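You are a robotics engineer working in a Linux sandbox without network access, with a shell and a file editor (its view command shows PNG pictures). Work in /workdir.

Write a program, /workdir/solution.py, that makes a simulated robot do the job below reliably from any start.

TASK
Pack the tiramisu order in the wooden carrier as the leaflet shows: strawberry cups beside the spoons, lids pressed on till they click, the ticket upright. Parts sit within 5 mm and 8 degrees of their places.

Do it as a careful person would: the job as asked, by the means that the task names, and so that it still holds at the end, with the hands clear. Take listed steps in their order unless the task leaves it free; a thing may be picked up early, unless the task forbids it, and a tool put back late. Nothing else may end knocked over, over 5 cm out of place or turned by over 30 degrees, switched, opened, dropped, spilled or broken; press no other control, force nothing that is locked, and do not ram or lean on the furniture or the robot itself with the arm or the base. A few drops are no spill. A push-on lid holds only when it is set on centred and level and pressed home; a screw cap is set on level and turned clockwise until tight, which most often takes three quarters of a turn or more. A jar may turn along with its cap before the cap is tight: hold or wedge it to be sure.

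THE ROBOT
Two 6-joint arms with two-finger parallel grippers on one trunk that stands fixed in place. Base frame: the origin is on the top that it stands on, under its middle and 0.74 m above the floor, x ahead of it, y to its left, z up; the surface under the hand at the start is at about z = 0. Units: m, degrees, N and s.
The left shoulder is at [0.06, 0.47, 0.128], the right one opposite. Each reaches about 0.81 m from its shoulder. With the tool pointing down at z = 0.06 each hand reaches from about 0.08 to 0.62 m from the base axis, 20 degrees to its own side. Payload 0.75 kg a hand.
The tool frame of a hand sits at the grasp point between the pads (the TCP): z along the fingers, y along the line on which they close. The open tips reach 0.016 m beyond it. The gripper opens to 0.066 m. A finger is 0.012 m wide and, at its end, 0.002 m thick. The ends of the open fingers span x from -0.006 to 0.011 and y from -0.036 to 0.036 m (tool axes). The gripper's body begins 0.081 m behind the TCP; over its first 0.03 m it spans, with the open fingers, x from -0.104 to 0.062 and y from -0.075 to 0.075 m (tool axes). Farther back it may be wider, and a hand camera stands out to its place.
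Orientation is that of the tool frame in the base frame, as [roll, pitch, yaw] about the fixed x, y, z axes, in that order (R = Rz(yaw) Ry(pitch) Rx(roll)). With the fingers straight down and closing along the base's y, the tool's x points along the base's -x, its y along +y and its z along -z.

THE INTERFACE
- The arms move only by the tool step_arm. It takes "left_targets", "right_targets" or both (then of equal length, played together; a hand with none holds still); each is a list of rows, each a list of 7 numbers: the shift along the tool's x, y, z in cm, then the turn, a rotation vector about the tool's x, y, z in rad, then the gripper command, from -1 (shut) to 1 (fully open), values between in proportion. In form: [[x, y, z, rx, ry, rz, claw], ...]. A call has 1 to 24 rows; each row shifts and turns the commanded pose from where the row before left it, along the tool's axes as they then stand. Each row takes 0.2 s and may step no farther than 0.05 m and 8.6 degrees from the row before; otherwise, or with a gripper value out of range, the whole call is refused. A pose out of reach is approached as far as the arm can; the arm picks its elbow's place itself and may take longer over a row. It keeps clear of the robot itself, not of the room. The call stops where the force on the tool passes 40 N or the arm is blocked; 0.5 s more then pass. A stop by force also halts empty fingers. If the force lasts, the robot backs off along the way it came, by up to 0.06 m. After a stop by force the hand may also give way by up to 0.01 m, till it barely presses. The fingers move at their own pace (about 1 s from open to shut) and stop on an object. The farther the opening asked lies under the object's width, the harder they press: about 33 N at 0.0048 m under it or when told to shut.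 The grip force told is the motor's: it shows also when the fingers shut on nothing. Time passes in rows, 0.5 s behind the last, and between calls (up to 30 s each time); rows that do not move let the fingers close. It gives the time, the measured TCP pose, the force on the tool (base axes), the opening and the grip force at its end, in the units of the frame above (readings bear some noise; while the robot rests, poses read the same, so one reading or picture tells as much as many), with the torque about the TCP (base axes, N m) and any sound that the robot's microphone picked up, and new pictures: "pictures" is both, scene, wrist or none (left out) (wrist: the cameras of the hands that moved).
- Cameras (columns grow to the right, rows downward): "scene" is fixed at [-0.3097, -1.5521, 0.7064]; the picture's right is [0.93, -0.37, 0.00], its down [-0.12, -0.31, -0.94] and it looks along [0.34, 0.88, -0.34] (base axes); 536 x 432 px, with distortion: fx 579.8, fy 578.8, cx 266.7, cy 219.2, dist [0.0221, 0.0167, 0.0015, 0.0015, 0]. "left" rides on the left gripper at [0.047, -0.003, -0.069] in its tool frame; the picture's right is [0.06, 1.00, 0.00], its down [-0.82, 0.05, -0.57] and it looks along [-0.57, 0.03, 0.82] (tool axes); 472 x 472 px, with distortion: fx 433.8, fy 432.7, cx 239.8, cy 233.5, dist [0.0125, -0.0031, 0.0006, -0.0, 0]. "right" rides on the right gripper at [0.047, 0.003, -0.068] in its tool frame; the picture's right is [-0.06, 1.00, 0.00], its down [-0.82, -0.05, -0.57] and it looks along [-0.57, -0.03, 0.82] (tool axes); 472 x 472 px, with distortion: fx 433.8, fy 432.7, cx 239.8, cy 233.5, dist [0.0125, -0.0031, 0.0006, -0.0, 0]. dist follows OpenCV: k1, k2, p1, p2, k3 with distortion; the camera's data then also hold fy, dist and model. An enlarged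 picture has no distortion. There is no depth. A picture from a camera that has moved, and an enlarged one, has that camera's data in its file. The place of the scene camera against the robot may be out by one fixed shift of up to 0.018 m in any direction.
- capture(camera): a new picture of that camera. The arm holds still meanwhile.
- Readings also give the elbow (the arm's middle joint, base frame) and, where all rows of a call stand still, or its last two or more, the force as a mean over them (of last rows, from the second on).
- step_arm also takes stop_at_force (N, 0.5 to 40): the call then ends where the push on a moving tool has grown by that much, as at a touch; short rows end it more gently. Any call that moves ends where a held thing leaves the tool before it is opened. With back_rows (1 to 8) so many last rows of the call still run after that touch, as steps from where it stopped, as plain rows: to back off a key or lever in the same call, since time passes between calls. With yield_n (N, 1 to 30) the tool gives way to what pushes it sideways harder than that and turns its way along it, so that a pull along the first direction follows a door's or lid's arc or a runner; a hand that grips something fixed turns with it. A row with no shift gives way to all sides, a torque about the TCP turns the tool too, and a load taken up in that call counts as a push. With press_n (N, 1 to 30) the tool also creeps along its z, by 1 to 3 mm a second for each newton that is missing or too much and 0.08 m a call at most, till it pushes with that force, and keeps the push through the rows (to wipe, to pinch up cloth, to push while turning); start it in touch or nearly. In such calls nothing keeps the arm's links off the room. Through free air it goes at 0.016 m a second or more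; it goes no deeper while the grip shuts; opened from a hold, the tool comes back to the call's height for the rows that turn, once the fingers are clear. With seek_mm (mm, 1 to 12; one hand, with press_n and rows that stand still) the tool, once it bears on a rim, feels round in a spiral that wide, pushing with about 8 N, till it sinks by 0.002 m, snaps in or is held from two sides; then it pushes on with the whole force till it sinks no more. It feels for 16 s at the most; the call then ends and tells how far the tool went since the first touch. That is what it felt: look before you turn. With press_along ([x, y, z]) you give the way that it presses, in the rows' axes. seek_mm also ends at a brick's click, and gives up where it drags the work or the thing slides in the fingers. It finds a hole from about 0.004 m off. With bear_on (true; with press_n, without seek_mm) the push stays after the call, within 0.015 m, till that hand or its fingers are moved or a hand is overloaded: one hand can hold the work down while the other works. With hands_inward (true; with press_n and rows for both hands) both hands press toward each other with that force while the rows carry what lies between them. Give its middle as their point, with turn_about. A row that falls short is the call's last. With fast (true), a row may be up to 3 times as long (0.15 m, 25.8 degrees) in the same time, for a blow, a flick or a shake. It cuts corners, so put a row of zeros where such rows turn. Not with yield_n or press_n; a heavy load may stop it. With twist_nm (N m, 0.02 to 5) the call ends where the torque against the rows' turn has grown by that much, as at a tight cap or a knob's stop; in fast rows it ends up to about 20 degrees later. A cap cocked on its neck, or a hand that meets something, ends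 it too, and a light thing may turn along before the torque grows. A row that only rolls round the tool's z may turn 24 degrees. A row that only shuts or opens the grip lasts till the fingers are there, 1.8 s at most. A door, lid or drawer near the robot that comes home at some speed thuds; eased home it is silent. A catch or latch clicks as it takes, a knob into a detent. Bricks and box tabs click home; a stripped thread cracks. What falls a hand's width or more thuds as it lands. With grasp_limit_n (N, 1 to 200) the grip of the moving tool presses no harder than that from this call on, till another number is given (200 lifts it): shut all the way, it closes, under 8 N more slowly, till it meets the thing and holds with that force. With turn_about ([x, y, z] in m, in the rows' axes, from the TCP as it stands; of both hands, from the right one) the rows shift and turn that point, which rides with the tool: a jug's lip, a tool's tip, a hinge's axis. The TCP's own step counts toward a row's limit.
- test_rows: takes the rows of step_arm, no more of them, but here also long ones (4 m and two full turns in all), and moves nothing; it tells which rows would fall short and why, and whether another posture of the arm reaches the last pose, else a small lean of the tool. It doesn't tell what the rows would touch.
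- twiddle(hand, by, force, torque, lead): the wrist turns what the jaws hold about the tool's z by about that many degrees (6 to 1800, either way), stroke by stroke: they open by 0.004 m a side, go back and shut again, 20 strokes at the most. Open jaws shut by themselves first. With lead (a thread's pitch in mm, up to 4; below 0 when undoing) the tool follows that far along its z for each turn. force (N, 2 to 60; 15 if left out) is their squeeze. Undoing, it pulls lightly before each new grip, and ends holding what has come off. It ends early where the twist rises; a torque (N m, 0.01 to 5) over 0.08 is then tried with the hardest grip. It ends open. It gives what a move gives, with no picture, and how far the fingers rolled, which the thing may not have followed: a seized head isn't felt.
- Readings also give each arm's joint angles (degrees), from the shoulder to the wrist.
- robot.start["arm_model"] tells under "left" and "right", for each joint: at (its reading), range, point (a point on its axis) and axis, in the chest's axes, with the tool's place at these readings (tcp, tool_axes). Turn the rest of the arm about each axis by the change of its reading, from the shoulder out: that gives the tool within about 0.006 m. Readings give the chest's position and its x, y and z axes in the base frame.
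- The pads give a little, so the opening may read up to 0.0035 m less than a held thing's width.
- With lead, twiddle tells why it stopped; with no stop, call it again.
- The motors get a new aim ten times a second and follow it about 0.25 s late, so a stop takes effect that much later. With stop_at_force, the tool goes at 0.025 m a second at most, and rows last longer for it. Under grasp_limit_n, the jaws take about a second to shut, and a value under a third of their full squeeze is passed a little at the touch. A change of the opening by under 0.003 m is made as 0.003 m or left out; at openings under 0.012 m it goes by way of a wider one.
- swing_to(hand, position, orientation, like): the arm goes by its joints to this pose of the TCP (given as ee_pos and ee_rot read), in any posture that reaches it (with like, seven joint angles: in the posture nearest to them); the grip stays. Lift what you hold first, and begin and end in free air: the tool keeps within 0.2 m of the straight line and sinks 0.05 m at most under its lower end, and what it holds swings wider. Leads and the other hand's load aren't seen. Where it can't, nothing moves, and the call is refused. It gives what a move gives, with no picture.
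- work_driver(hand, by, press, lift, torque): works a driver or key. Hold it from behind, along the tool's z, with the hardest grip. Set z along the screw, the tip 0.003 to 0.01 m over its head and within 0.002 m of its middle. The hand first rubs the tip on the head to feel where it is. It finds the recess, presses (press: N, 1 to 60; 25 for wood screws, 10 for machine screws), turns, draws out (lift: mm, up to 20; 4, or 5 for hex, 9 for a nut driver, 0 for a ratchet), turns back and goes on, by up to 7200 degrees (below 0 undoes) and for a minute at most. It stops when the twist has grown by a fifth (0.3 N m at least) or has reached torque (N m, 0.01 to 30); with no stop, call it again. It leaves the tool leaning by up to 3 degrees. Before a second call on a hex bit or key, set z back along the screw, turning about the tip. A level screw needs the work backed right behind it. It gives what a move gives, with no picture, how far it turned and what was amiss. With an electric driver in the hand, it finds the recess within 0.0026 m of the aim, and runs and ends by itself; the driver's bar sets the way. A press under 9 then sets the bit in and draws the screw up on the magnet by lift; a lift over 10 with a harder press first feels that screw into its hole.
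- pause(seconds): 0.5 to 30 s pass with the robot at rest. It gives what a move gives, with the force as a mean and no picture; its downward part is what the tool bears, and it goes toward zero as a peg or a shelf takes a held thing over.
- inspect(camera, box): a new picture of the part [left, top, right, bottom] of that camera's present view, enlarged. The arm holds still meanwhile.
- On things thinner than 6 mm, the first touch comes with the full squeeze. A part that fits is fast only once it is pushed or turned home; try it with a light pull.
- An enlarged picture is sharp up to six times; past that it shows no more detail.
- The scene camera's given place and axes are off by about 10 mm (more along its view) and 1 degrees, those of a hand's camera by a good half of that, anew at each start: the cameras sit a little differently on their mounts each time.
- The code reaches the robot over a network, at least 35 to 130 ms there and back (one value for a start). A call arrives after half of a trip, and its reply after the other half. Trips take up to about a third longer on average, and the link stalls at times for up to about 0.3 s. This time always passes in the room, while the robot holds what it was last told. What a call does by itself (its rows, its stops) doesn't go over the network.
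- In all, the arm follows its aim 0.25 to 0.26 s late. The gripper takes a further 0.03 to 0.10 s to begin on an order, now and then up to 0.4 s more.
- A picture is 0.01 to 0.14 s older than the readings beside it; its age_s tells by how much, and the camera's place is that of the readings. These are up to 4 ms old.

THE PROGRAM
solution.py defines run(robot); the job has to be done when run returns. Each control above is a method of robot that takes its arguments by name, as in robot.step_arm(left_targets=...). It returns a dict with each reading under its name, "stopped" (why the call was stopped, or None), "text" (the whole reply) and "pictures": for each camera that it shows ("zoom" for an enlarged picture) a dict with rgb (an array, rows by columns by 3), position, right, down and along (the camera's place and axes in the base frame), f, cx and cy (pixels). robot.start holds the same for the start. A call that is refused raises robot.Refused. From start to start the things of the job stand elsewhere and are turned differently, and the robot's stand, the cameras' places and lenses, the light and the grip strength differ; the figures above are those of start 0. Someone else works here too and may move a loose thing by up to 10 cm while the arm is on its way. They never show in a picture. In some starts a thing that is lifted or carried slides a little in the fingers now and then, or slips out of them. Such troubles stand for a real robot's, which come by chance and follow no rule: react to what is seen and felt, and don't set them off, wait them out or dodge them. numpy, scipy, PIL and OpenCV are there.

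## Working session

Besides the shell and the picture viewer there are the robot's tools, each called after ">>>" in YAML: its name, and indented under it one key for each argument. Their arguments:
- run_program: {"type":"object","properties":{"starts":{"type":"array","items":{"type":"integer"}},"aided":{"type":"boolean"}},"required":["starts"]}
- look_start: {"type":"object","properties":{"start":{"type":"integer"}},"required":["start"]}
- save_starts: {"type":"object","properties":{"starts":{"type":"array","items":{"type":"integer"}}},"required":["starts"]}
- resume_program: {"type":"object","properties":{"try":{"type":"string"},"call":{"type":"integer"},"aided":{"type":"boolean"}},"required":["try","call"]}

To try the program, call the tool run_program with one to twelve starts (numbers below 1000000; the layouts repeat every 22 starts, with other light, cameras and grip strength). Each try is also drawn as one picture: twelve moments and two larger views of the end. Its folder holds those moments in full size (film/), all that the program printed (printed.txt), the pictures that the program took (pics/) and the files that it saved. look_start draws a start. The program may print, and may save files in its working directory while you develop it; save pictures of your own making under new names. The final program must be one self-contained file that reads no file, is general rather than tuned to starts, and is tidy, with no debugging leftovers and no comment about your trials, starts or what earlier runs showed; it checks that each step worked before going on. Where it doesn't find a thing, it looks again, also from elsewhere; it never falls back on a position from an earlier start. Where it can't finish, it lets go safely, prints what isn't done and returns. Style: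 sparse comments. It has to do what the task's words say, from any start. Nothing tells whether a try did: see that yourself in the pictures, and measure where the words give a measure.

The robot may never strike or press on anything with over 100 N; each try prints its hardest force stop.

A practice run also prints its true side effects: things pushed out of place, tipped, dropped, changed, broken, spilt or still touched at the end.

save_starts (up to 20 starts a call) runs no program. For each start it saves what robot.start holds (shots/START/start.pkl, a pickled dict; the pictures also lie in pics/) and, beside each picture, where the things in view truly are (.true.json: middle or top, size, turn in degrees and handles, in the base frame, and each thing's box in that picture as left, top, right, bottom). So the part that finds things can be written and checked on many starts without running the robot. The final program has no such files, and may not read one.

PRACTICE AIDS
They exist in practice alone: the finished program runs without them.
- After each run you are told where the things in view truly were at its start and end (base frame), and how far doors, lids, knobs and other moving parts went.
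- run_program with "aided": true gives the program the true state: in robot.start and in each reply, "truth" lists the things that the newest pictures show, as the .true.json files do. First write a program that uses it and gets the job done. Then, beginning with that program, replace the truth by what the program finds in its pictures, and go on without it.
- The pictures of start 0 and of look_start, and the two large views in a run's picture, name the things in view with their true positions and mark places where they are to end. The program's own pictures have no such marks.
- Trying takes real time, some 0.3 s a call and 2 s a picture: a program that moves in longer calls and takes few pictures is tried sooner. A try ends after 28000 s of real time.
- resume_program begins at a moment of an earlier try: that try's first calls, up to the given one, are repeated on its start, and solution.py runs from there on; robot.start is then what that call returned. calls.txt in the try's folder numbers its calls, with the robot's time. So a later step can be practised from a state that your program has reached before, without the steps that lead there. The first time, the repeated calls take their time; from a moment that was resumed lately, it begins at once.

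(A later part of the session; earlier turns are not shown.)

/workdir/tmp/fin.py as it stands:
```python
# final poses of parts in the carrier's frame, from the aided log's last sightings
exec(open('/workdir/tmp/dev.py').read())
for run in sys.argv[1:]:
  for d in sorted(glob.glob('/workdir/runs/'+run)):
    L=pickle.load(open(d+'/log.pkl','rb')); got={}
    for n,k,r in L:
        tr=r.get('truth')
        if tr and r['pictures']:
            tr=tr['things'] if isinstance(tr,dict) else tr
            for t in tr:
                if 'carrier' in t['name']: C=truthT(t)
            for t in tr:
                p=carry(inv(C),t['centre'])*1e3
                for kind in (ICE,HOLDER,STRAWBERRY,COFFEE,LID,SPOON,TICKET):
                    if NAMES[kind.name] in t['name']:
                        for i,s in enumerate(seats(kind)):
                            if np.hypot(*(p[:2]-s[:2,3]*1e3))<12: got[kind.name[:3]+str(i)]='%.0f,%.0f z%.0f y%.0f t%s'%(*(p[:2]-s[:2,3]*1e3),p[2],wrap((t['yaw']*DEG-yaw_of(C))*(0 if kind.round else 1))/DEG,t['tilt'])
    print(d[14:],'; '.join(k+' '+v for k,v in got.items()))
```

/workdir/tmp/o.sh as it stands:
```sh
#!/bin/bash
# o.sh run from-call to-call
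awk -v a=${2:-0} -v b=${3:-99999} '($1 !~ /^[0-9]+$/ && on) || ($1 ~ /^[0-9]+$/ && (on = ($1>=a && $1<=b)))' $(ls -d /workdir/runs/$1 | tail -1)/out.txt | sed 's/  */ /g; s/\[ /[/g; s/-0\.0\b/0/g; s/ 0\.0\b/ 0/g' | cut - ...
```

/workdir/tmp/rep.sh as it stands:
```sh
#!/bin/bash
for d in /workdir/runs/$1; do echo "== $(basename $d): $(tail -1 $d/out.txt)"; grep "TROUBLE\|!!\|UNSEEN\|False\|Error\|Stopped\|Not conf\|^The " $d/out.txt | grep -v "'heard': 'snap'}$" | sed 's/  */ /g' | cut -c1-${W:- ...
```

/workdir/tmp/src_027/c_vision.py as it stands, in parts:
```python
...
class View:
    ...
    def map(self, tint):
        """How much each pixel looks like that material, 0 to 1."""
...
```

>>> run_program:
  starts: [41,23,26,27,28,29,30,35,38,44]
  aided: true

```text
start 41: the program ran to its end; ended at 1143 s after 814 calls; force stops 0; side effects: none; picture: runs/028_start41/film.png
truly, at the start (base frame, m): wooden dessert carrier middle [0.335, 0.094, 0.02], turned -117.0 degrees; ice pack middle [0.293, 0.548, 0.012], turned -177.0 degrees; card pot holder middle [0.259, 0.366, 0.029], turned 170.0 degrees; coffee tiramisu cup middle [0.149, -0.147, 0.03], turned -90.0 degrees; strawberry tiramisu cup middle [0.204, -0.294, 0.03], turned -164.0 degrees; coffee tiramisu cup middle [0.264, -0.107, 0.03], turned -36.0 degrees; strawberry tiramisu cup middle [0.294, -0.215, 0.03], turned 21.0 degrees; wooden dessert spoon middle [0.503, 0.465, 0.053], turned -90.0 degrees; wooden dessert spoon middle [0.503, 0.425, 0.053], turned -90.0 degrees; wooden dessert spoon middle [0.497, 0.385, 0.053], turned -90.0 degrees; wooden dessert spoon middle [0.503, 0.345, 0.053], turned -90.0 degrees; order ticket middle [0.502, 0.265, 0.049],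 turned -90.0 degrees; domed lid middle [0.198, -0.433, 0.008], turned -91.0 degrees; domed lid middle [0.421, -0.415, 0.008], turned 5.0 degrees; domed lid middle [0.474, -0.147, 0.008], turned 50.0 degrees; domed lid middle [0.567, -0.292, 0.008], turned -51.0 degrees
truly, at the end (base frame, m): wooden dessert carrier middle [0.335, 0.094, 0.02], turned -117.0 degrees; ice pack middle [0.334, 0.105, 0.017], turned 63.0 degrees; card pot holder middle [0.334, 0.107, 0.06], turned 62.0 degrees; strawberry tiramisu cup middle [0.358, 0.047, 0.035], turned -100.0 degrees; coffee tiramisu cup middle [0.396, 0.123, 0.035], turned 12.0 degrees; strawberry tiramisu cup middle [0.271, 0.093, 0.035], turned 24.0 degrees; wooden dessert spoon middle [0.338, -0.019, 0.055], turned -117.0 degrees; wooden dessert spoon middle [0.302, -0.002, 0.055], turned -117.0 degrees; wooden dessert spoon middle [0.267, 0.016, 0.055], turned -117.0 degrees; wooden dessert spoon middle [0.228, 0.037, 0.055], turned -117.0 degrees; order ticket middle [0.421, 0.06, 0.062], turned -117.0 degrees; domed lid middle [0.311, 0.166, 0.066], turned 121.0 degrees; domed lid middle [0.396, 0.123, 0.066], turned 142.0 degrees; domed lid middle [0.271, 0.093, 0.066], turned 53.0 degrees; domed lid middle [0.358, 0.047, 0.066], turned 29.0 degrees; bread tray middle [0.255, -0.81, 0.015], turned -90.0 degrees

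start 23: the program ran to its end; ended at 1103 s after 754 calls; force stops 0; side effects: none; picture: runs/028_start23/film.png
truly, at the start (base frame, m): wooden dessert carrier middle [0.36, 0.068, 0.02], turned -175.0 degrees; ice pack middle [0.268, 0.539, 0.012], turned -97.0 degrees; card pot holder middle [0.271, 0.315, 0.029], turned -103.0 degrees; coffee tiramisu cup middle [0.14, -0.035, 0.03], turned -154.0 degrees; strawberry tiramisu cup middle [0.187, -0.237, 0.03], turned 122.0 degrees; coffee tiramisu cup middle [0.331, -0.115, 0.03], turned 14.0 degrees; strawberry tiramisu cup middle [0.304, -0.22, 0.03], turned 91.0 degrees; wooden dessert spoon middle [0.503, 0.465, 0.053], turned -90.0 degrees; wooden dessert spoon middle [0.503, 0.425, 0.053], turned -90.0 degrees; wooden dessert spoon middle [0.497, 0.385, 0.053], turned -90.0 degrees; wooden dessert spoon middle [0.503, 0.345, 0.053], turned -90.0 degrees; order ticket middle [0.502, 0.265, 0.049], turned -90.0 degrees; domed lid middle [0.24, -0.374, 0.008], turned 111.0 degrees; domed lid middle [0.367, -0.368, 0.008], turned 106.0 degrees; domed lid middle [0.447, -0.129, 0.008], turned 115.0 degrees; domed lid middle [0.422, -0.229, 0.008], turned -13.0 degrees
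truly, at the end (base frame, m): wooden dessert carrier middle [0.36, 0.069, 0.02], turned -175.0 degrees; ice pack middle [0.369, 0.077, 0.017], turned -175.0 degrees; card pot holder middle [0.369, 0.077, 0.06], turned 5.0 degrees; coffee tiramisu cup middle [0.415, 0.033, 0.035], turned -90.0 degrees; strawberry tiramisu cup middle [0.323, 0.122, 0.035], turned 126.0 degrees; coffee tiramisu cup middle [0.407, 0.128, 0.035], turned 19.0 degrees; strawberry tiramisu cup middle [0.332, 0.025, 0.035], turned 110.0 degrees; wooden dessert spoon middle [0.266, 0.005, 0.055], turned -175.0 degrees; wooden dessert spoon middle [0.261, 0.045, 0.055], turned -175.0 degrees; wooden dessert spoon middle [0.258, 0.085, 0.055], turned -175.0 degrees; wooden dessert spoon middle [0.255, 0.125, 0.055], turned -175.0 degrees; order ticket middle [0.377, -0.026, 0.063], turned -175.0 degrees; domed lid middle [0.332, 0.025, 0.066], turned 145.0 degrees; domed lid middle [0.407, 0.128, 0.066], turned -176.0 degrees; domed lid middle [0.323, 0.122, 0.066], turned -166.0 degrees; domed lid middle [0.415, 0.033, 0.066], turned -24.0 degrees

start 26: the program ran to its end; ended at 1021 s after 731 calls; force stops 0; side effects: none; picture: runs/028_start26/film.png
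truly, at the start (base frame, m): wooden dessert carrier middle [0.261, 0.065, 0.02], turned 150.0 degrees; ice pack middle [0.4, 0.549, 0.012], turned -124.0 degrees; card pot holder middle [0.358, 0.335, 0.029], turned -93.0 degrees; coffee tiramisu cup middle [0.281, -0.172, 0.03], turned 110.0 degrees; strawberry tiramisu cup middle [0.191, -0.209, 0.03], turned 34.0 degrees; coffee tiramisu cup middle [0.38, -0.139, 0.03], turned -16.0 degrees; strawberry tiramisu cup middle [0.379, -0.244, 0.03], turned 12.0 degrees; wooden dessert spoon middle [0.503, 0.465, 0.053], turned -90.0 degrees; wooden dessert spoon middle [0.503, 0.425, 0.053], turned -90.0 degrees; wooden dessert spoon middle [0.497, 0.385, 0.053], turned -90.0 degrees; wooden dessert spoon middle [0.503, 0.345, 0.053], turned -90.0 degrees; order ticket middle [0.502, 0.265, 0.049], turned -90.0 degrees; domed lid middle [0.183, -0.366, 0.008], turned -7.0 degrees; domed lid middle [0.385, -0.353, 0.008], turned 87.0 degrees; domed lid middle [0.468, -0.106, 0.008], turned -124.0 degrees; domed lid middle [0.478, -0.218, 0.008], turned -90.0 degrees
truly, at the end (base frame, m): wooden dessert carrier middle [0.261, 0.065, 0.02], turned 150.0 degrees; ice pack middle [0.274, 0.066, 0.017], turned 150.0 degrees; card pot holder middle [0.273, 0.067, 0.06], turned -30.0 degrees; coffee tiramisu cup middle [0.334, 0.087, 0.035], turned 126.0 degrees; strawberry tiramisu cup middle [0.212, 0.045, 0.035], turned 35.0 degrees; coffee tiramisu cup middle [0.287, 0.004, 0.035], turned -1.0 degrees; wooden dessert spoon middle [0.148, 0.067, 0.055], turned 151.0 degrees; wooden dessert spoon middle [0.167, 0.102, 0.055], turned 150.0 degrees; wooden dessert spoon middle [0.186, 0.137, 0.055], turned 150.0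 degrees; wooden dessert spoon middle [0.207, 0.172, 0.055], turned 150.0 degrees; order ticket middle [0.222, -0.023, 0.063], turned 150.0 degrees; domed lid middle [0.334, 0.087, 0.066], turned 161.0 degrees; domed lid middle [0.287, 0.004, 0.066], turned 132.0 degrees; domed lid middle [0.212, 0.045, 0.066], turned -79.0 degrees; domed lid middle [0.259, 0.13, 0.066], turned -43.0 degrees

start 27: the program ran to its end; ended at 1039 s after 751 calls; force stops 0; side effects: none; picture: runs/028_start27/film.png
truly, at the start (base frame, m): wooden dessert carrier middle [0.294, 0.089, 0.02], turned 101.0 degrees; ice pack middle [0.372, 0.597, 0.012], turned 128.0 degrees; card pot holder middle [0.285, 0.364, 0.029], turned -139.0 degrees; coffee tiramisu cup middle [0.185, -0.124, 0.03], turned 108.0 degrees; strawberry tiramisu cup middle [0.269, -0.167, 0.03], turned -69.0 degrees; coffee tiramisu cup middle [0.367, -0.131, 0.03], turned 0.0 degrees; strawberry tiramisu cup middle [0.377, -0.219, 0.03], turned 52.0 degrees; wooden dessert spoon middle [0.502, 0.465, 0.053], turned -90.0 degrees; wooden dessert spoon middle [0.502, 0.425, 0.053], turned -90.0 degrees; wooden dessert spoon middle [0.497, 0.385, 0.053], turned -90.0 degrees; wooden dessert spoon middle [0.502, 0.345, 0.053], turned -90.0 degrees; order ticket middle [0.501, 0.265, 0.049], turned -90.0 degrees; domed lid middle [0.158, -0.286, 0.008], turned -85.0 degrees; domed lid middle [0.274, -0.385, 0.008], turned 158.0 degrees; domed lid middle [0.454, -0.115, 0.008], turned -84.0 degrees; domed lid middle [0.471, -0.243, 0.008], turned -123.0 degrees
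truly, at the end (base frame, m): wooden dessert carrier middle [0.294, 0.089, 0.02], turned 101.0 degrees; card pot holder middle [0.302, 0.081, 0.06], turned 101.0 degrees; coffee tiramisu cup middle [0.263, 0.03, 0.035], turned 73.0 degrees; strawberry tiramisu cup middle [0.341, 0.132, 0.035], turned -135.0 degrees; coffee tiramisu cup middle [0.359, 0.05, 0.035], turned -19.0 degrees; strawberry tiramisu cup middle [0.246, 0.111, 0.035], turned 49.0 degrees; wooden dessert spoon middle [0.221, 0.177, 0.055], turned -79.0 degrees; wooden dessert spoon middle [0.264, 0.186, 0.055], turned -79.0 degrees; wooden dessert spoon middle [0.303, 0.193, 0.055], turned -79.0 degrees; wooden dessert spoon middle [0.338, 0.2, 0.055], turned -79.0 degrees; order ticket middle [0.204, 0.062, 0.063], turned 101.0 degrees; domed lid middle [0.263, 0.03, 0.066], turned -90.0 degrees; domed lid middle [0.359, 0.05, 0.066], turned -179.0 degrees; domed lid middle [0.246, 0.111, 0.066], turned -75.0 degrees; domed lid middle [0.341, 0.132, 0.066], turned -145.0 degrees

start 28: the program ran to its end; ended at 1046 s after 802 calls; force stops 0; side effects: none; picture: runs/028_start28/film.png
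truly, at the start (base frame, m): wooden dessert carrier middle [0.311, 0.013, 0.02], turned 45.0 degrees; ice pack middle [0.352, 0.523, 0.012], turned -145.0 degrees; card pot holder middle [0.25, 0.328, 0.029], turned 115.0 degrees; coffee tiramisu cup middle [0.238, -0.181, 0.03], turned -97.0 degrees; strawberry tiramisu cup middle [0.084, -0.15, 0.03], turned 135.0 degrees; coffee tiramisu cup middle [0.32, -0.185, 0.03], turned -10.0 degrees; strawberry tiramisu cup middle [0.295, -0.312, 0.03], turned 106.0 degrees; wooden dessert spoon middle [0.453, 0.415, 0.053], turned -90.0 degrees; wooden dessert spoon middle [0.453, 0.375, 0.053], turned -90.0 degrees; wooden dessert spoon middle [0.447, 0.335, 0.053], turned -90.0 degrees; wooden dessert spoon middle [0.453, 0.295, 0.053], turned -90.0 degrees; order ticket middle [0.452, 0.215, 0.049], turned -90.0 degrees; domed lid middle [0.205, -0.368, 0.008], turned 75.0 degrees; domed lid middle [0.207, -0.484, 0.008], turned -10.0 degrees; domed lid middle [0.429, -0.19, 0.008], turned -80.0 degrees; domed lid middle [0.415, -0.309, 0.008], turned -8.0 degrees
truly, at the end (base frame, m): wooden dessert carrier middle [0.311, 0.013, 0.02], turned 45.0 degrees; card pot holder middle [0.309, 0.0, 0.06], turned 45.0 degrees; strawberry tiramisu cup middle [0.373, -0.004, 0.035], turned 149.0 degrees; strawberry tiramisu cup middle [0.304, 0.065, 0.035], turned 170.0 degrees; wooden dessert spoon middle [0.343, 0.123, 0.055], turned -135.0 degrees; wooden dessert spoon middle [0.375, 0.092, 0.055], turned -135.0 degrees; wooden dessert spoon middle [0.402, 0.062, 0.055], turned -135.0 degrees; wooden dessert spoon middle [0.431, 0.034, 0.055], turned -135.0 degrees; order ticket middle [0.239, 0.072, 0.063],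 turned 45.0 degrees; domed lid middle [0.245, 0.004, 0.066], turned 150.0 degrees; domed lid middle [0.313, -0.064, 0.066], turned 64.0 degrees; domed lid middle [0.373, -0.004, 0.066], turned -5.0 degrees; domed lid middle [0.304, 0.065, 0.066], turned 52.0 degrees

start 29: the program ran to its end; ended at 1112 s after 824 calls; force stops 0; side effects: none; picture: runs/028_start29/film.png
truly, at the start (base frame, m): wooden dessert carrier middle [0.316, 0.09, 0.02], turned -92.0 degrees; ice pack middle [0.474, 0.524, 0.012], turned -176.0 degrees; card pot holder middle [0.254, 0.366, 0.029], turned 178.0 degrees; coffee tiramisu cup middle [0.263, -0.105, 0.03], turned 74.0 degrees; strawberry tiramisu cup middle [0.202, -0.192, 0.03], turned 90.0 degrees; coffee tiramisu cup middle [0.377, -0.075, 0.03], turned -38.0 degrees; strawberry tiramisu cup middle [0.29, -0.191, 0.03], turned 42.0 degrees; wooden dessert spoon middle [0.502, 0.465, 0.053], turned -90.0 degrees; wooden dessert spoon middle [0.502, 0.425, 0.053], turned -90.0 degrees; wooden dessert spoon middle [0.497, 0.385, 0.053], turned -90.0 degrees; wooden dessert spoon middle [0.502, 0.345, 0.053], turned -90.0 degrees; order ticket middle [0.501, 0.265, 0.049], turned -90.0 degrees; domed lid middle [0.122, -0.318, 0.008], turned -135.0 degrees; domed lid middle [0.433, -0.328, 0.008], turned 5.0 degrees; domed lid middle [0.474, -0.068, 0.008], turned 89.0 degrees; domed lid middle [0.429, -0.219, 0.008], turned 174.0 degrees
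truly, at the end (base frame, m): wooden dessert carrier middle [0.316, 0.09, 0.02], turned -92.0 degrees; card pot holder middle [0.309, 0.1, 0.06], turned 88.0 degrees; coffee tiramisu cup middle [0.263, 0.145, 0.035], turned 102.0 degrees; coffee tiramisu cup middle [0.359, 0.14, 0.035], turned 21.0 degrees; strawberry tiramisu cup middle [0.355, 0.057, 0.035], turned -64.0 degrees; wooden dessert spoon middle [0.367, -0.012, 0.055], turned -92.0 degrees; wooden dessert spoon middle [0.323, -0.011, 0.055], turned -92.0 degrees; wooden dessert spoon middle [0.287, -0.01, 0.055], turned -92.0 degrees; order ticket middle [0.409, 0.097, 0.062], turned -92.0 degrees; domed lid middle [0.263, 0.145, 0.066], turned 44.0 degrees; domed lid middle [0.359, 0.14, 0.066], turned 73.0 degrees; domed lid middle [0.355, 0.057, 0.066], turned 58.0 degrees; domed lid middle [0.26, 0.06, 0.066], turned -173.0 degrees; bread tray middle [0.255, -0.81, 0.015], turned -90.0 degrees

start 30: the program ran to its end; ended at 1122 s after 800 calls; force stops 0; side effects: none; picture: runs/028_start30/film.png
truly, at the start (base frame, m): wooden dessert carrier middle [0.319, 0.066, 0.02], turned -84.0 degrees; ice pack middle [0.279, 0.536, 0.012], turned 113.0 degrees; card pot holder middle [0.254, 0.306, 0.029], turned -94.0 degrees; coffee tiramisu cup middle [0.134, -0.011, 0.03], turned -67.0 degrees; strawberry tiramisu cup middle [0.128, -0.147, 0.03], turned -24.0 degrees; coffee tiramisu cup middle [0.227, -0.124, 0.03], turned 32.0 degrees; strawberry tiramisu cup middle [0.326, -0.119, 0.03], turned 17.0 degrees; wooden dessert spoon middle [0.452, 0.465, 0.053], turned -90.0 degrees; wooden dessert spoon middle [0.452, 0.425, 0.053], turned -90.0 degrees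; wooden dessert spoon middle [0.447, 0.385, 0.053], turned -90.0 degrees; wooden dessert spoon middle [0.452, 0.345, 0.053], turned -90.0 degrees; order ticket middle [0.451, 0.265, 0.049], turned -90.0 degrees; domed lid middle [0.178, -0.285, 0.008], turned -130.0 degrees; domed lid middle [0.335, -0.424, 0.008], turned -36.0 degrees; domed lid middle [0.425, -0.139, 0.008], turned 172.0 degrees; domed lid middle [0.396, -0.313, 0.008], turned -174.0 degrees
truly, at the end (base frame, m): wooden dessert carrier middle [0.319, 0.066, 0.02], turned -84.0 degrees; ice pack middle [0.31, 0.075, 0.017], turned 96.0 degrees; card pot holder middle [0.31, 0.076, 0.06], turned -84.0 degrees; coffee tiramisu cup middle [0.354, 0.123, 0.035], turned -62.0 degrees; strawberry tiramisu cup middle [0.265, 0.028, 0.035], turned -63.0 degrees; coffee tiramisu cup middle [0.258, 0.113, 0.035], turned 24.0 degrees; strawberry tiramisu cup middle [0.362, 0.038, 0.035], turned -22.0 degrees; wooden dessert spoon middle [0.345, -0.033, 0.055], turned -84.0 degrees; wooden dessert spoon middle [0.305, -0.036, 0.055], turned -84.0 degrees; wooden dessert spoon middle [0.265, -0.041, 0.055], turned -84.0 degrees; wooden dessert spoon middle [0.384, -0.028, 0.055], turned -84.0 degrees; order ticket middle [0.415, 0.086, 0.062], turned -84.0 degrees; domed lid middle [0.265, 0.028, 0.066], turned -80.0 degrees; domed lid middle [0.258, 0.113, 0.066], turned 45.0 degrees; domed lid middle [0.362, 0.038, 0.066], turned 149.0 degrees; domed lid middle [0.354, 0.123, 0.066], turned 161.0 degrees

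start 35: the program ran to its end; ended at 1020 s after 756 calls; force stops 0; side effects: none; picture: runs/028_start35/film.png
truly, at the start (base frame, m): wooden dessert carrier middle [0.395, 0.071, 0.02], turned -74.0 degrees; ice pack middle [0.318, 0.546, 0.012], turned -143.0 degrees; card pot holder middle [0.257, 0.345, 0.029], turned 64.0 degrees; coffee tiramisu cup middle [0.155, -0.049, 0.03], turned 12.0 degrees; strawberry tiramisu cup middle [0.268, -0.137, 0.03], turned -47.0 degrees; coffee tiramisu cup middle [0.366, -0.158, 0.03], turned -10.0 degrees; strawberry tiramisu cup middle [0.298, -0.233, 0.03], turned -86.0 degrees; wooden dessert spoon middle [0.502, 0.465, 0.053], turned -90.0 degrees; wooden dessert spoon middle [0.502, 0.425, 0.053], turned -90.0 degrees; wooden dessert spoon middle [0.497, 0.385, 0.053], turned -90.0 degrees; wooden dessert spoon middle [0.502, 0.345, 0.053], turned -90.0 degrees; order ticket middle [0.501, 0.265, 0.049], turned -90.0 degrees; domed lid middle [0.13, -0.335, 0.008], turned 103.0 degrees; domed lid middle [0.326, -0.367, 0.008], turned 117.0 degrees; domed lid middle [0.463, -0.169, 0.008], turned -76.0 degrees; domed lid middle [0.488, -0.306, 0.008], turned 78.0 degrees
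truly, at the end (base frame, m): wooden dessert carrier middle [0.396, 0.072, 0.02], turned -74.0 degrees; card pot holder middle [0.387, 0.08, 0.06], turned 106.0 degrees; coffee tiramisu cup middle [0.419, 0.134, 0.035], turned 88.0 degrees; strawberry tiramisu cup middle [0.443, 0.054, 0.035], turned 14.0 degrees; coffee tiramisu cup middle [0.329, 0.107, 0.035], turned -38.0 degrees; strawberry tiramisu cup middle [0.353, 0.028, 0.035], turned -70.0 degrees; wooden dessert spoon middle [0.399, -0.03, 0.055], turned -74.0 degrees; order ticket middle [0.481, 0.107, 0.062], turned -74.0 degrees; domed lid middle [0.329, 0.107, 0.066], turned -59.0 degrees; domed lid middle [0.419, 0.134, 0.066], turned 73.0 degrees; domed lid middle [0.443, 0.054, 0.066], turned -135.0 degrees; domed lid middle [0.353, 0.028, 0.066], turned 124.0 degrees; bread tray middle [0.255, -0.81, 0.015], turned -90.0 degrees

start 38: the program ran to its end; ended at 1133 s after 816 calls; force stops 0; side effects: none; picture: runs/028_start38/film.png
truly, at the start (base frame, m): wooden dessert carrier middle [0.306, 0.12, 0.02], turned -81.0 degrees; ice pack middle [0.25, 0.564, 0.012], turned 126.0 degrees; card pot holder middle [0.29, 0.369, 0.029], turned -166.0 degrees; coffee tiramisu cup middle [0.141, -0.01, 0.03], turned 167.0 degrees; strawberry tiramisu cup middle [0.055, -0.123, 0.03], turned 65.0 degrees; coffee tiramisu cup middle [0.302, -0.097, 0.03], turned 9.0 degrees; strawberry tiramisu cup middle [0.164, -0.218, 0.03], turned 68.0 degrees; wooden dessert spoon middle [0.453, 0.465, 0.053], turned -90.0 degrees; wooden dessert spoon middle [0.453, 0.425, 0.053], turned -90.0 degrees; wooden dessert spoon middle [0.447, 0.385, 0.053], turned -90.0 degrees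; wooden dessert spoon middle [0.453, 0.345, 0.053], turned -90.0 degrees; order ticket middle [0.452, 0.265, 0.049], turned -90.0 degrees; domed lid middle [0.035, -0.271, 0.008], turned 99.0 degrees; domed lid middle [0.305, -0.266, 0.008], turned 82.0 degrees; domed lid middle [0.42, -0.197, 0.008], turned -13.0 degrees; domed lid middle [0.423, -0.306, 0.008], turned 115.0 degrees
truly, at the end (base frame, m): wooden dessert carrier middle [0.306, 0.12, 0.02], turned -81.0 degrees; card pot holder middle [0.297, 0.129, 0.06], turned 98.0 degrees; coffee tiramisu cup middle [0.338, 0.179, 0.035], turned -110.0 degrees; strawberry tiramisu cup middle [0.351, 0.096, 0.035], turned 89.0 degrees; wooden dessert spoon middle [0.372, 0.029, 0.055], turned -81.0 degrees; wooden dessert spoon middle [0.331, 0.023, 0.055], turned -81.0 degrees; order ticket middle [0.4, 0.144, 0.063], turned -81.0 degrees; domed lid middle [0.351, 0.096, 0.066], turned 35.0 degrees; domed lid middle [0.244, 0.163, 0.066], turned 77.0 degrees; domed lid middle [0.338, 0.179, 0.066], turned -63.0 degrees; bread tray middle [0.205, -0.81, 0.015], turned -90.0 degrees

start 44: the program ran to its end; ended at 1094 s after 753 calls; force stops 0; side effects: none; picture: runs/028_start44/film.png
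truly, at the start (base frame, m): wooden dessert carrier middle [0.331, 0.049, 0.02], turned -90.0 degrees; ice pack middle [0.249, 0.537, 0.012], turned -105.0 degrees; card pot holder middle [0.279, 0.31, 0.029], turned 170.0 degrees; coffee tiramisu cup middle [0.163, -0.015, 0.03], turned 14.0 degrees; strawberry tiramisu cup middle [0.238, -0.121, 0.03], turned 66.0 degrees; coffee tiramisu cup middle [0.345, -0.115, 0.03], turned -39.0 degrees; strawberry tiramisu cup middle [0.335, -0.212, 0.03], turned -148.0 degrees; wooden dessert spoon middle [0.503, 0.465, 0.053], turned -90.0 degrees; wooden dessert spoon middle [0.503, 0.425, 0.053], turned -90.0 degrees; wooden dessert spoon middle [0.497, 0.385, 0.053], turned -90.0 degrees; wooden dessert spoon middle [0.503, 0.345, 0.053], turned -90.0 degrees; order ticket middle [0.502, 0.265, 0.049], turned -90.0 degrees; domed lid middle [0.193, -0.303, 0.008], turned 133.0 degrees; domed lid middle [0.433, -0.426, 0.008], turned -30.0 degrees; domed lid middle [0.444, -0.148, 0.008], turned -82.0 degrees; domed lid middle [0.469, -0.259, 0.008], turned -108.0 degrees
truly, at the end (base frame, m): wooden dessert carrier middle [0.331, 0.049, 0.02], turned -90.0 degrees; ice pack middle [0.324, 0.058, 0.017], turned 90.0 degrees; card pot holder middle [0.324, 0.059, 0.06], turned 90.0 degrees; coffee tiramisu cup middle [0.37, 0.101, 0.035], turned 74.0 degrees; strawberry tiramisu cup middle [0.274, 0.017, 0.035], turned 38.0 degrees; strawberry tiramisu cup middle [0.372, 0.018, 0.035], turned -175.0 degrees; wooden dessert spoon middle [0.303, -0.05, 0.055], turned -89.0 degrees; wooden dessert spoon middle [0.268, -0.052, 0.055], turned -90.0 degrees; wooden dessert spoon middle [0.386, -0.051, 0.055], turned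 -89.0 degrees; order ticket middle [0.426, 0.06, 0.063], turned -89.0 degrees; domed lid middle [0.37, 0.101, 0.066], turned 37.0 degrees; domed lid middle [0.274, 0.017, 0.066], turned -82.0 degrees; domed lid middle [0.372, 0.018, 0.066], turned -120.0 degrees; bread tray middle [0.255, -0.81, 0.015], turned -90.0 degrees
```

```bash
cd /workdir && bash tmp/rep.sh '028_*' 2>&1 | cut -c1-200 | head -80; python3 tmp/fin.py '028*' | python3 -c "
import sys,re
for l in sys.stdin:
    n=l.split()[0]; parts=l[len(n):].split(';'); bad=[]
    for p in parts:
        m=re.match(r'\s*(\w+) (-?\d+),(-?\d+) z(\d+) y(-?\d+) t(\d+)',p); k=m[1]; x,y,z,w,t=map(int,m.groups()[1:])
        if (x*x+y*y)**.5>3.3 or t>6 or abs(z-{'ice':17,'pot':60,'str':35,'cof':35,'lid':66,'spo':55,'tic':62.5}[k[:3]])>.6: bad.append(p)
    print(n,len(parts),bad)"
```

```text
== 028_start23:  754  1103 end, real 924 s
== 028_start26:  731  1020 end, real 886 s
== 028_start27:  751  1039 end, real 877 s
== 028_start28:  802  1046 end, real 924 s
 477 644 pick TROUBLE the fingers missed the lid
 719 948 lower -> False
 731 959 lower -> False
== 028_start29:  824  1112 end, real 963 s
 129 197 lower -> False
 451 613 place TROUBLE the lid can't be brought to its place
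 629 859 lower -> False
== 028_start30:  800  1122 end, real 945 s
 356 519 pick TROUBLE the lid isn't where it was
 364 537 pick TROUBLE the lid isn't where it was
 561 813 lower -> False
 575 826 lower -> False
 778 1096 lower -> False
== 028_start35:  756  1020 end, real 884 s
== 028_start38:  816  1133 end, real 952 s
 315 468 pick TROUBLE the fingers missed the lid
 332 500 pick TROUBLE the fingers missed the lid
 368 556 lower -> False
 386 572 lower -> False
== 028_start41:  814  1143 end, real 964 s
 503 710 place TROUBLE the lid can't be brought to its place
 741 1046 lower -> False
 765 1075 pick TROUBLE the ticket isn't where it was
== 028_start44:  753  1094 end, real 913 s
028_start23 15 []
028_start26 15 []
028_start27 15 []
028_start28 15 []
028_start29 15 []
028_start30 15 []
028_start35 15 [' tic0 -0,-4 z62 y0 t5\n']
028_start38 15 []
028_start41 15 []
028_start44 15 [' spo3 1,4 z55 y0 t6']
```

```bash
cd /workdir && export W=210; bash tmp/o.sh 028_start28 460 500; echo; bash tmp/o.sh 028_start38 298 395; echo; bash tmp/o.sh 028_start29 432 480; echo;  bash tmp/o.sh 028_start41 486 530
```

```text
 460 616 descend gate 8: 22.1/1.3 15.2/0.8 14.2/1.2 10.1/1.1 7.7/0.8 4.4/0.7 3.6/0.8 1.9/1.2 1.6/1.3 1.6/1.4!4 1.6/1.4!5 [-0.7 0.4 0.1]
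 461 616 press [2 5 12] [0.0 0 0 0 0 0]
 462 618 press_on -> True
 462 618 check lid
 466 626 fit#323 l carrie OK 1.00/1.00 158 [-0.6 -0.3 -0.1 0 0.1 0] tru [6.4 1.1 -0.1] y0 t0
 466 626 fit#324 l lid OK 0.97/0.97 76 [1.2 0.9 0 0 0 0] tru [6.9 0.8 0.3] y-75 t0
 466 626 fit#325 l strawb BAD 0.00/0.00 0 [0 0 0 0 0 0] tru [7.7 1.8 -0.4] y-110 t0
 466 626 fit#326 l strawb BAD 0.00/0.00 0 [0 0 0 0 0 0] tru [6.6 1.6 -0.5] y-134 t0
 466 626 fit#327 l coffee BAD 0.00/0.00 0 [0 0 0 0 0 0] tru [7.4 -0.6 -0.1] y96 t0
 466 626 fit#328 l coffee OK 0.84/0.84 71 [0.7 -0.3 0 0 0 0] tru [7.5 1.6 -0.2] y10 t0
 466 626 pack lid 
 466 626 search lid
 469 633 fit#329 r lid OK 1.00/1.00 73 [0.4 -0.8 0.6 -0.1 -0.1 0] tru [9.2 -0.1 0.9] y10 t0
 469 633 search -> True
 469 633 pick right lid tilt -16 w56
 471 637 fit#330 r lid OK 1.00/1.00 96 [-0.4 -0.7 1.6 0 0 0] tru [8.7 -0.9 1.9] y10 t0
 475 642 descend gate 16: 26.6/0.4!-3 19.2/1.0!-5 19.1/0.8!3 18.9/0.6!10 [0 -0.3 0]
 477 644 pick TROUBLE the fingers missed the lid
 477 644 recover 
 477 644 search carrier
 480 650 fit#331 l carrie OK 1.00/1.00 409 [0.6 -0.5 0 -0.1 0 0] tru [7.3 1.6 0] y0 t0
 480 650 search -> True
 480 650 search lid
 483 656 fit#332 r lid OK 1.00/1.00 96 [0.2 0.8 0.4 0.1 0 0] tru [8.9 0 0.7] y10 t0
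 483 656 search -> True
 483 656 pick right lid tilt -16 w56
 485 659 fit#333 r lid OK 1.00/1.00 96 [0.2 0.4 1.6 0 0 -0.1] tru [9.1 0.4 1.9] y10 t0
 495 669 descend gate 16: 26.8/1.6 23.1/0.9 19.5/0.7 16.2/0.7!-4 13.6/0.9!-4 12.3/0.7 9.4/0.8 6.5/0.5 2.9/0.8!3 -1.1/0.7 [0.2 0.1 0.5]
 496 670 shut 55.4 F 9.5
 498 672 fit#334 r lid OK 0.90/0.91 70 [-0.2 -0.3 -0.1 -1.1 1.8 0] tru [8.8 0.7 1.7] y9 t1

 298 442 check coffee cup
 301 448 fit#287 l carrie OK 0.92/0.92 346 [-0.1 0.9 0.3 0.3 0.1 0] tru [3.6 3.8 0.3] y0 t0
 301 448 fit#288 l coffee OK 0.87/0.87 59 [-1.1 -0.4 0 0 0 0] tru [2.1 3.4 0] y-9 t0
 301 448 fit#289 l strawb OK 0.94/0.94 83 [-0.1 -0.1 -0.2 0.1 0.1 0] tru [3.0 3.3 -0.2] y-68 t0
 301 448 fit#290 l strawb OK 0.89/0.89 65 [-0.3 0.3 0 0 0 0] tru [3.2 4.6 0.5] y-65 t0
 301 448 fit#291 l coffee OK 0.83/0.83 73 [0.2 0 0 0 0 0] tru [2.2 4.3 0.5] y-166 t0
 301 448 pack lid 
 301 448 search lid
 304 456 fit#292 r lid OK 1.00/1.00 96 [-0.4 0.5 0.3 0.1 0 0] tru [6.5 0.8 0.6] y-99 t0
 304 456 search -> True
 304 456 pick right lid tilt -40 w56
 306 459 fit#293 r lid OK 1.00/1.00 96 [-0.5 0.1 -0.6 0 0.1 0.1] tru [6.0 0.9 -0.3] y-99 t0
 313 466 descend gate 16: 27.3/0.3!-4 20.2/0.4 16.9/1.2!-4 15.1/1.3!-3 12.3/0.3 10.4/0.1 8.4/0.3!6 [-0.2 -0.1 0.1]
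 315 468 pick TROUBLE the fingers missed the lid
 315 468 recover 
 315 468 search carrier
 318 477 fit#294 l carrie OK 0.99/0.99 372 [-0.4 0.2 -0.2 0.2 0.2 0.1] tru [3.2 4.0 -0.3] y0 t0
 318 477 search -> True
 318 477 search lid
 321 485 fit#295 r lid OK 1.00/1.00 96 [0.9 0.1 -0.4 0 -0.1 -0.1] tru [6.9 1.0 -0.1] y-99 t0
 321 485 search -> True
 321 485 pick right lid tilt -48 w56
 323 490 fit#296 r lid OK 1.00/1.00 96 [-2.4 -1.3 -0.3 0 0.1 0] tru [4.5 -0.3 0] y-99 t0
 330 497 descend gate 16: 26.5/0.8!-7 20.5/0.3 17.8/0.4!-5 15.4/0.5 12.3/0.6 9.7/0.7 7.5/0.5!8 [0.1 -0.1 -0.2]
 332 500 pick TROUBLE the fingers missed the lid
 332 500 recover 
 332 500 search carrier
 336 511 fit#297 l carrie OK 0.99/1.00 370 [-0.2 0 0 0.2 0.2 0] tru [3.1 4.0 0] y0 t0
 336 511 search -> True
 336 511 search lid
 339 519 fit#298 r lid OK 1.00/1.00 96 [2.1 1.3 -0.2 0 -0.2 -0.1] tru [6.6 1.0 0] y-99 t0
 339 519 search -> True
 339 519 pick right lid tilt -48 w56
 341 524 fit#299 r lid OK 1.00/1.00 96 [1.0 -1.1 -0.8 0 0 0.1] tru [7.6 -0.2 -0.6] y-99 t0
 350 533 descend gate 16: 27.1/0.6!4 18.8/1.4 16.5/1.1 13.9/0.6 11.2/0.5!-3 8.9/0.5 5.7/1.0 1.0/0.7 -1.0/0.8!-10 [0.3 -0.1 -0.2]
 351 535 shut 55.0 F 8.4
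 353 537 fit#300 r lid BAD 0.51/0.86 39 [0.3 0.1 0 0.3 -4.8 0] tru [7.5 0 -0.6] y-99 t0
 356 545 fit#301 l carrie OK 0.98/0.98 175 [-0.1 0 0.2 0.1 0 -0.1] tru [3.0 4.1 0.2] y0 t0
 359 547 fit#302 l carrie OK 0.98/0.98 184 [-0.1 0 0.2 0 0 0] tru [3.0 4.2 0.2] y0 t0
 359 547 fit#303 r lid OK 0.83/0.89 63 [0.1 0 0.1 0.3 -1.0 0] tru [2.6 2.5 -0.3] y-99 t5
 359 547 fit#304 r carrie OK 0.77/0.77 54 [0.2 -0.6 -0.1 0 0 -0.1] tru [2.4 3.8 -0.1] y0 t0
 359 547 fit#305 l lid OK 0.69/0.69 57 [-0.3 -0.1 -0.4 0.1 0.3 0] tru [3.9 4.1 -0.3] y-99 t5
 367 555 descend gate 7: 19.3/0.5 11.9/1.3 11.6/0.4 8.9/0.6 8.5/0.8 8.1/0.9 6.8/1.0 6.5/1.4!3 5.7/1.2!4 [-0.5 0.3 0]
 368 556 lower -> False
 370 556 fit#306 l carrie OK 0.96/0.96 191 [0.1 0.5 0.3 0.1 0 -0.1] tru [3.5 4.1 0.3] y0 t0
 370 556 fit#307 r lid OK 0.83/0.87 65 [0.6 -0.1 -1.5 -0.2 -1.9 0] tru [3.2 1.6 -2.4] y-99 t4
 370 556 fit#308 r carrie OK 0.74/0.74 43 [-0.7 -0.6 0 0 0.1 -0.1] tru [2.5 4.6 0] y0 t0
 370 556 fit#309 l lid OK 0.84/0.84 70 [-0.8 0.3 0.2 -0.1 -0.5 0] tru [3.9 2.2 -1.8] y-99 t4
 383 570 descend gate 7: 13.5/1.7!-4 15.2/0.6 14.7/0.5 11.1/1.3 10.6/1.2 9.7/0.7 8.3/0.4 5.1/0.4 4.8/0.4 4.4/0.1 4.2/0.6 4.3/1.2!3 3.3/1.6!4 2.8/1.8!5 [-0.5 0 0.1]
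 385 570 fit#310 l carrie OK 0.98/0.98 194 [0.1 -0.1 0.3 0 0 0] tru [3.1 4.0 0.3] y0 t0
 385 570 fit#311 r lid BAD 0.58/0.58 35 [0.9 -0.2 -0.8 -0.1 -1.7 0] tru [3.3 2.2 -3.9] y-99 t9
 385 570 fit#312 r lid OK 0.68/0.70 50 [1.3 -0.2 1.5 -0.2 -8.2 0.1] tru [3.1 2.6 -1.7] y-99 t9
 385 570 fit#313 r carrie OK 0.91/0.91 43 [-0.6 -0.8 -0.2 0 0.1 -0.1] tru [2.3 4.5 -0.2] y0 t0
 385 570 fit#314 l lid OK 0.83/0.83 57 [-0.5 0.5 -0.6 -0.2 0.1 0] tru [4.4 2.9 -1.8] y-99 t9
 386 572 lower -> False
 388 572 fit#315 l carrie OK 0.98/0.98 192 [0 0 0.3 0 0 0] tru [3.1 4.1 0.3] y0 t0
 388 572 fit#316 r lid OK 0.76/0.79 59 [0.6 -0.2 0.3 -0.4 -1.7 0] tru [2.5 1.8 -1.8] y-99 t4
 388 572 fit#317 r carrie OK 0.84/0.84 36 [-0.1 -0.7 0.1 0 0 0] tru [2.4 4.0 0] y0 t0
 388 572 fit#318 l lid OK 0.92/0.92 77 [-0.8 0.1 -0.1 -0.1 0 0] tru [3.0 3.6 -1.6] y-99 t4

 434 590 fit#305 l carrie OK 1.00/1.00 248 [0.2 -0.7 0.6 0 0 0.1] tru [4.8 -0.1 0.6] y-0 t0
 434 590 fit#306 l lid OK 0.97/0.97 78 [0 0 -0.1 0 0 0] tru [4.5 -0.1 0.8] y-174 t0
 434 590 fit#307 l strawb BAD 0.00/0.00 0 [0.0 0 0 0 0 0] tru [4.5 0 0.6] y-89 t0
 434 590 fit#308 l strawb BAD 0.00/0.00 0 [0.0 0 0 0 0 0] tru [2.8 -0.3 0.6] y-42 t0
 434 590 fit#309 l coffee OK 0.72/0.72 44 [-0.4 -0.2 0 0 0 0] tru [3.8 -0.7 0.7] y-74 t0
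 434 590 fit#310 l coffee OK 0.97/0.97 32 [-0.3 -0.1 0 0 0 0] tru [4.4 -0.4 0.5] y37 t0
 434 590 pack lid 
 434 590 search lid
 437 597 fit#311 r lid OK 1.00/1.00 96 [0.1 -0.3 -1.1 0 0.1 0] tru [5.7 -1.0 -0.8] y-5 t0
 437 597 search -> True
 437 597 pick right lid tilt 48 w56
 439 601 fit#312 r lid OK 0.85/0.85 47 [-0.9 0 -1.4 0.1 0.2 0.2] tru [4.8 -1.0 -1.1] y-5 t0
 448 610 descend gate 16: 27.7/0.3 19.1/0.7 17.2/0.8 15.0/0.7 12.5/0.9 10.1/0.3 6.7/0.5 2.8/0.8 -0.6/0.7 [0.1 0 0]
 449 611 shut 55.3 F 9.0
 451 613 fit#313 r lid OK 0.82/0.83 62 [-0.5 0.4 0.9 0.1 0.2 0] tru [4.2 -0.5 -0.4] y-5 t1
 451 613 place TROUBLE the lid can't be brought to its place
 451 613 recover 
 451 613 put_back right
 454 621 fit#314 r lid OK 0.78/0.82 59 [0.4 -0.4 -0.1 0 0.1 0] tru [4.9 -1.1 -0.4] y-2 t1
 459 627 descend gate 5: 17.4/0.7 9.4/0.2 6.1/0.8 3.2/1.1 0.6/1.0 [0.2 -0.2 0]
 461 630 search carrier
 464 639 fit#315 l carrie OK 0.99/1.00 407 [0.2 0.4 0.1 0.1 0.1 0.1] tru [5.6 -0.2 0.1] y-0 t0
 464 639 search -> True
 464 639 search lid
 467 646 fit#316 r lid OK 1.00/1.00 96 [0.4 -0.3 -0.7 0 0.1 0] tru [5.5 -1.0 -0.5] y-122 t0
 467 646 search -> True
 467 646 pick right lid tilt 48 w56
 469 650 fit#317 r lid OK 0.81/0.86 46 [-0.7 0.2 -1.1 -0.2 0.1 0] tru [4.8 -0.7 -0.9] y-122 t0
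 478 658 descend gate 16: 27.1/0.5 18.9/1.2 17.0/1.0 13.8/0.6 11.4/0.8 9.7/0.8 7.0/0.9 4.0/1.6 0/1.5 [0.2 0.1 0]
 479 660 shut 55.1 F 9.4

 488 692 fit#390 r lid OK 1.00/1.00 76 [0.6 -0.5 -0.6 0 0 0] tru [0.5 -1.8 -0.4] y91 t0
 488 692 search -> True
 488 692 pick right lid tilt -40 w56
 490 696 fit#391 r lid OK 1.00/1.00 78 [0.4 0.2 -0.8 0 0 0.2] tru [0.9 -1.5 -0.5] y91 t0
 500 706 descend gate 16: 28.1/1.0!4 21.1/1.6!4 19.1/0.3 17.5/0.5!7 15.0/0.7 12.4/0.1 9.6/0.1!-4 6.0/0.5!-6 2.0/0.4 -0.8/0.6!-3 [-0.3 0.1 -0.2]
 501 708 shut 55.4 F 9.4
 503 710 fit#392 r lid OK 0.72/0.80 43 [0.3 -0.1 0.3 0 1.7 0] tru [1.3 -1.8 -0.8] y92 t0
 503 710 place TROUBLE the lid can't be brought to its place
 503 710 recover 
 503 710 put_back right
 505 716 fit#393 r lid OK 0.71/0.85 44 [0.0 -0.1 -0.3 -0.1 1.4 -0.1] tru [1.2 -1.5 -1.2] y91 t2
 514 726 descend gate 5: 16.3/2.3 12.0/0.8 10.4/0.4!5 7.8/1.3 8.0/0.1!-5 5.8/0.6 3.8/0.4!5 1.2/0.3!6 -0.3/1.4 [0.1 -0.4 -0.1]
 516 729 search carrier
 519 736 fit#394 l carrie OK 0.99/0.99 323 [0.3 -0.2 0.2 -0.1 0 0] tru [-2.7 -0.4 0.2] y0 t0
 519 736 search -> True
 519 736 search lid
 522 742 fit#395 r lid OK 1.00/1.00 74 [-2.1 -0.8 -0.9 -0.1 0.2 0] tru [0.7 -1.1 -0.7] y61 t0
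 522 742 search -> True
 522 742 pick right lid tilt -40 w56
 524 746 fit#396 r lid OK 1.00/1.00 75 [0.6 0 -0.9 0 0 0.1] tru [1.3 -1.1 -0.6] y61 t0
```

```bash
cd /workdir && export W=210; bash tmp/o.sh 028_start30 350 385; echo; bash tmp/o.sh 028_start41 760 785
```

```text
 351 509 fit#315 l carrie OK 1.00/1.00 230 [0.2 -0.1 0.4 -0.1 0 -0.1] tru [-3.2 -0.9 0.3] y-0 t0
 351 509 fit#316 l lid OK 0.96/0.96 76 [0.2 -0.3 0 0 0 0] tru [-3.0 -1.2 0.6] y-173 t0
 351 509 fit#317 l strawb BAD 0.00/0.00 0 [0.0 0 0 0 0 0] tru [-3.0 -1.0 -0.1] y-17 t0
 351 509 fit#318 l strawb OK 0.81/0.81 35 [0.4 -0.1 0 0 0 0] tru [-2.8 -1.2 0.1] y24 t0
 351 509 fit#319 l coffee OK 0.93/0.93 26 [0.2 -0.5 0 0 0 0] tru [-2.9 -0.8 0.4] y-33 t0
 351 509 fit#320 l coffee OK 1.00/1.00 42 [-0.4 -0.2 -0.1 0 0 0] tru [-2.9 -1.3 0.1] y69 t0
 351 509 pack lid 
 351 509 search lid
 354 517 fit#321 r lid OK 0.80/0.99 77 [0.7 0.1 -0.2 0 0 -0.1] tru [-3.5 -0.5 0] y130 t0
 354 517 search -> True
 354 517 pick right lid tilt 0 w56
 356 519 fit#322 r lid BAD 0.54/0.89 52 [-0.2 -0.5 -0.4 -0.1 0.1 0] tru [-3.7 -1.1 -0.2] y130 t0
 356 519 pick TROUBLE the lid isn't where it was
 356 519 recover 
 356 519 search carrier
 359 526 fit#323 l carrie OK 1.00/1.00 420 [0.1 -0.1 0.6 0.1 0.1 0.1] tru [-3.2 -1.0 0.6] y-0 t0
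 359 526 search -> True
 359 526 search lid
 362 533 fit#324 r lid OK 1.00/1.00 96 [-0.2 -0.2 0.2 0 0 0] tru [-3.7 -0.8 0.5] y130 t0
 362 533 search -> True
 362 533 pick right lid tilt 0 w56
 364 537 fit#325 r lid BAD 0.55/0.86 53 [-1.0 -0.3 -0.4 -0.1 0 0] tru [-4.8 -1.1 -0.2] y130 t0
 364 537 pick TROUBLE the lid isn't where it was
 364 537 recover 
 364 537 search carrier
 367 546 fit#326 l carrie OK 1.00/1.00 415 [-0.2 0.1 0.2 0.1 0.2 0] tru [-3.2 -0.9 0.2] y-0 t0
 367 546 search -> True
 367 546 search lid
 370 553 fit#327 r lid OK 1.00/1.00 96 [-0.1 0 0.2 0.1 0 0] tru [-3.8 -0.8 0.5] y130 t0
 370 553 search -> True
 370 553 pick right lid tilt 0 w56
 372 557 fit#328 r lid OK 0.86/0.86 83 [0.6 -1.1 -0.5 0 0.1 -0.1] tru [-3.2 -1.9 -0.2] y130 t0
 381 566 descend gate 16: 27.3/0.5 19.4/0.4 16.8/1.1 14.2/0.3 12.0/0.8 9.5/0.6 6.3/0.2 1.9/0.6 -0.5/0.5 [-0.1 -0.1 -0.1]
 382 568 shut 55.4 F 9.1
 384 570 fit#329 r lid OK 0.91/0.95 71 [0.2 -0.1 -0.5 0 -1.4 0] tru [-2.9 -1.8 -1.4] y131 t1

 761 1064 check spoon 
 761 1064 fit#454 r carrie OK 0.88/0.90 93 [0.1 0 -0.4 0 -0.1 0] tru [-2.0 -0.8 -0.4] y0 t0
 761 1064 fit#455 r spoon OK 0.79/0.79 60 [-0.7 -0.1 0.1 3.6 -0.1 0] tru [-2.4 -0.6 -0.3] y-0 t3
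 761 1064 pack ticket 
 762 1068 pick left ticket tilt 8 w1
 765 1075 fit#456 l ticket BAD 0.56/0.60 35 [0.4 2.2 0.1 0.6 0.6 2.2] tru [-4.4 0.2 -0.4] y2 t2
 765 1075 pick TROUBLE the ticket isn't where it was
 765 1075 recover 
 765 1075 search carrier
 767 1080 fit#457 l carrie OK 0.99/0.99 293 [-0.1 -0.2 0.5 0 0.1 0] tru [-2.1 -0.6 0.5] y0 t0
 767 1080 search -> True
 767 1080 search rack
 769 1083 fit#458 l rack OK 0.99/0.99 145 [0.2 0.9 0.1 0 -0.1 0] 
 769 1083 search -> True
 769 1083 pick left ticket tilt 16 w1
 771 1086 fit#459 l ticket OK 0.95/0.95 59 [-0.3 0.2 0.6 -2.0 0 0] tru [-4.2 2.2 0.1] y0 t2
 783 1101 descend gate 22: 34.8/0.5 27.5/1.3 24.9/0.7 21.9/0.1 20.2/0.6 17.2/0.5 13.6/0.9 9.9/0.6 5.1/0.7 -2.3/0.4 [-0.4 -0.5 0.1]
 784 1103 shut 0.7 F 26.5
```

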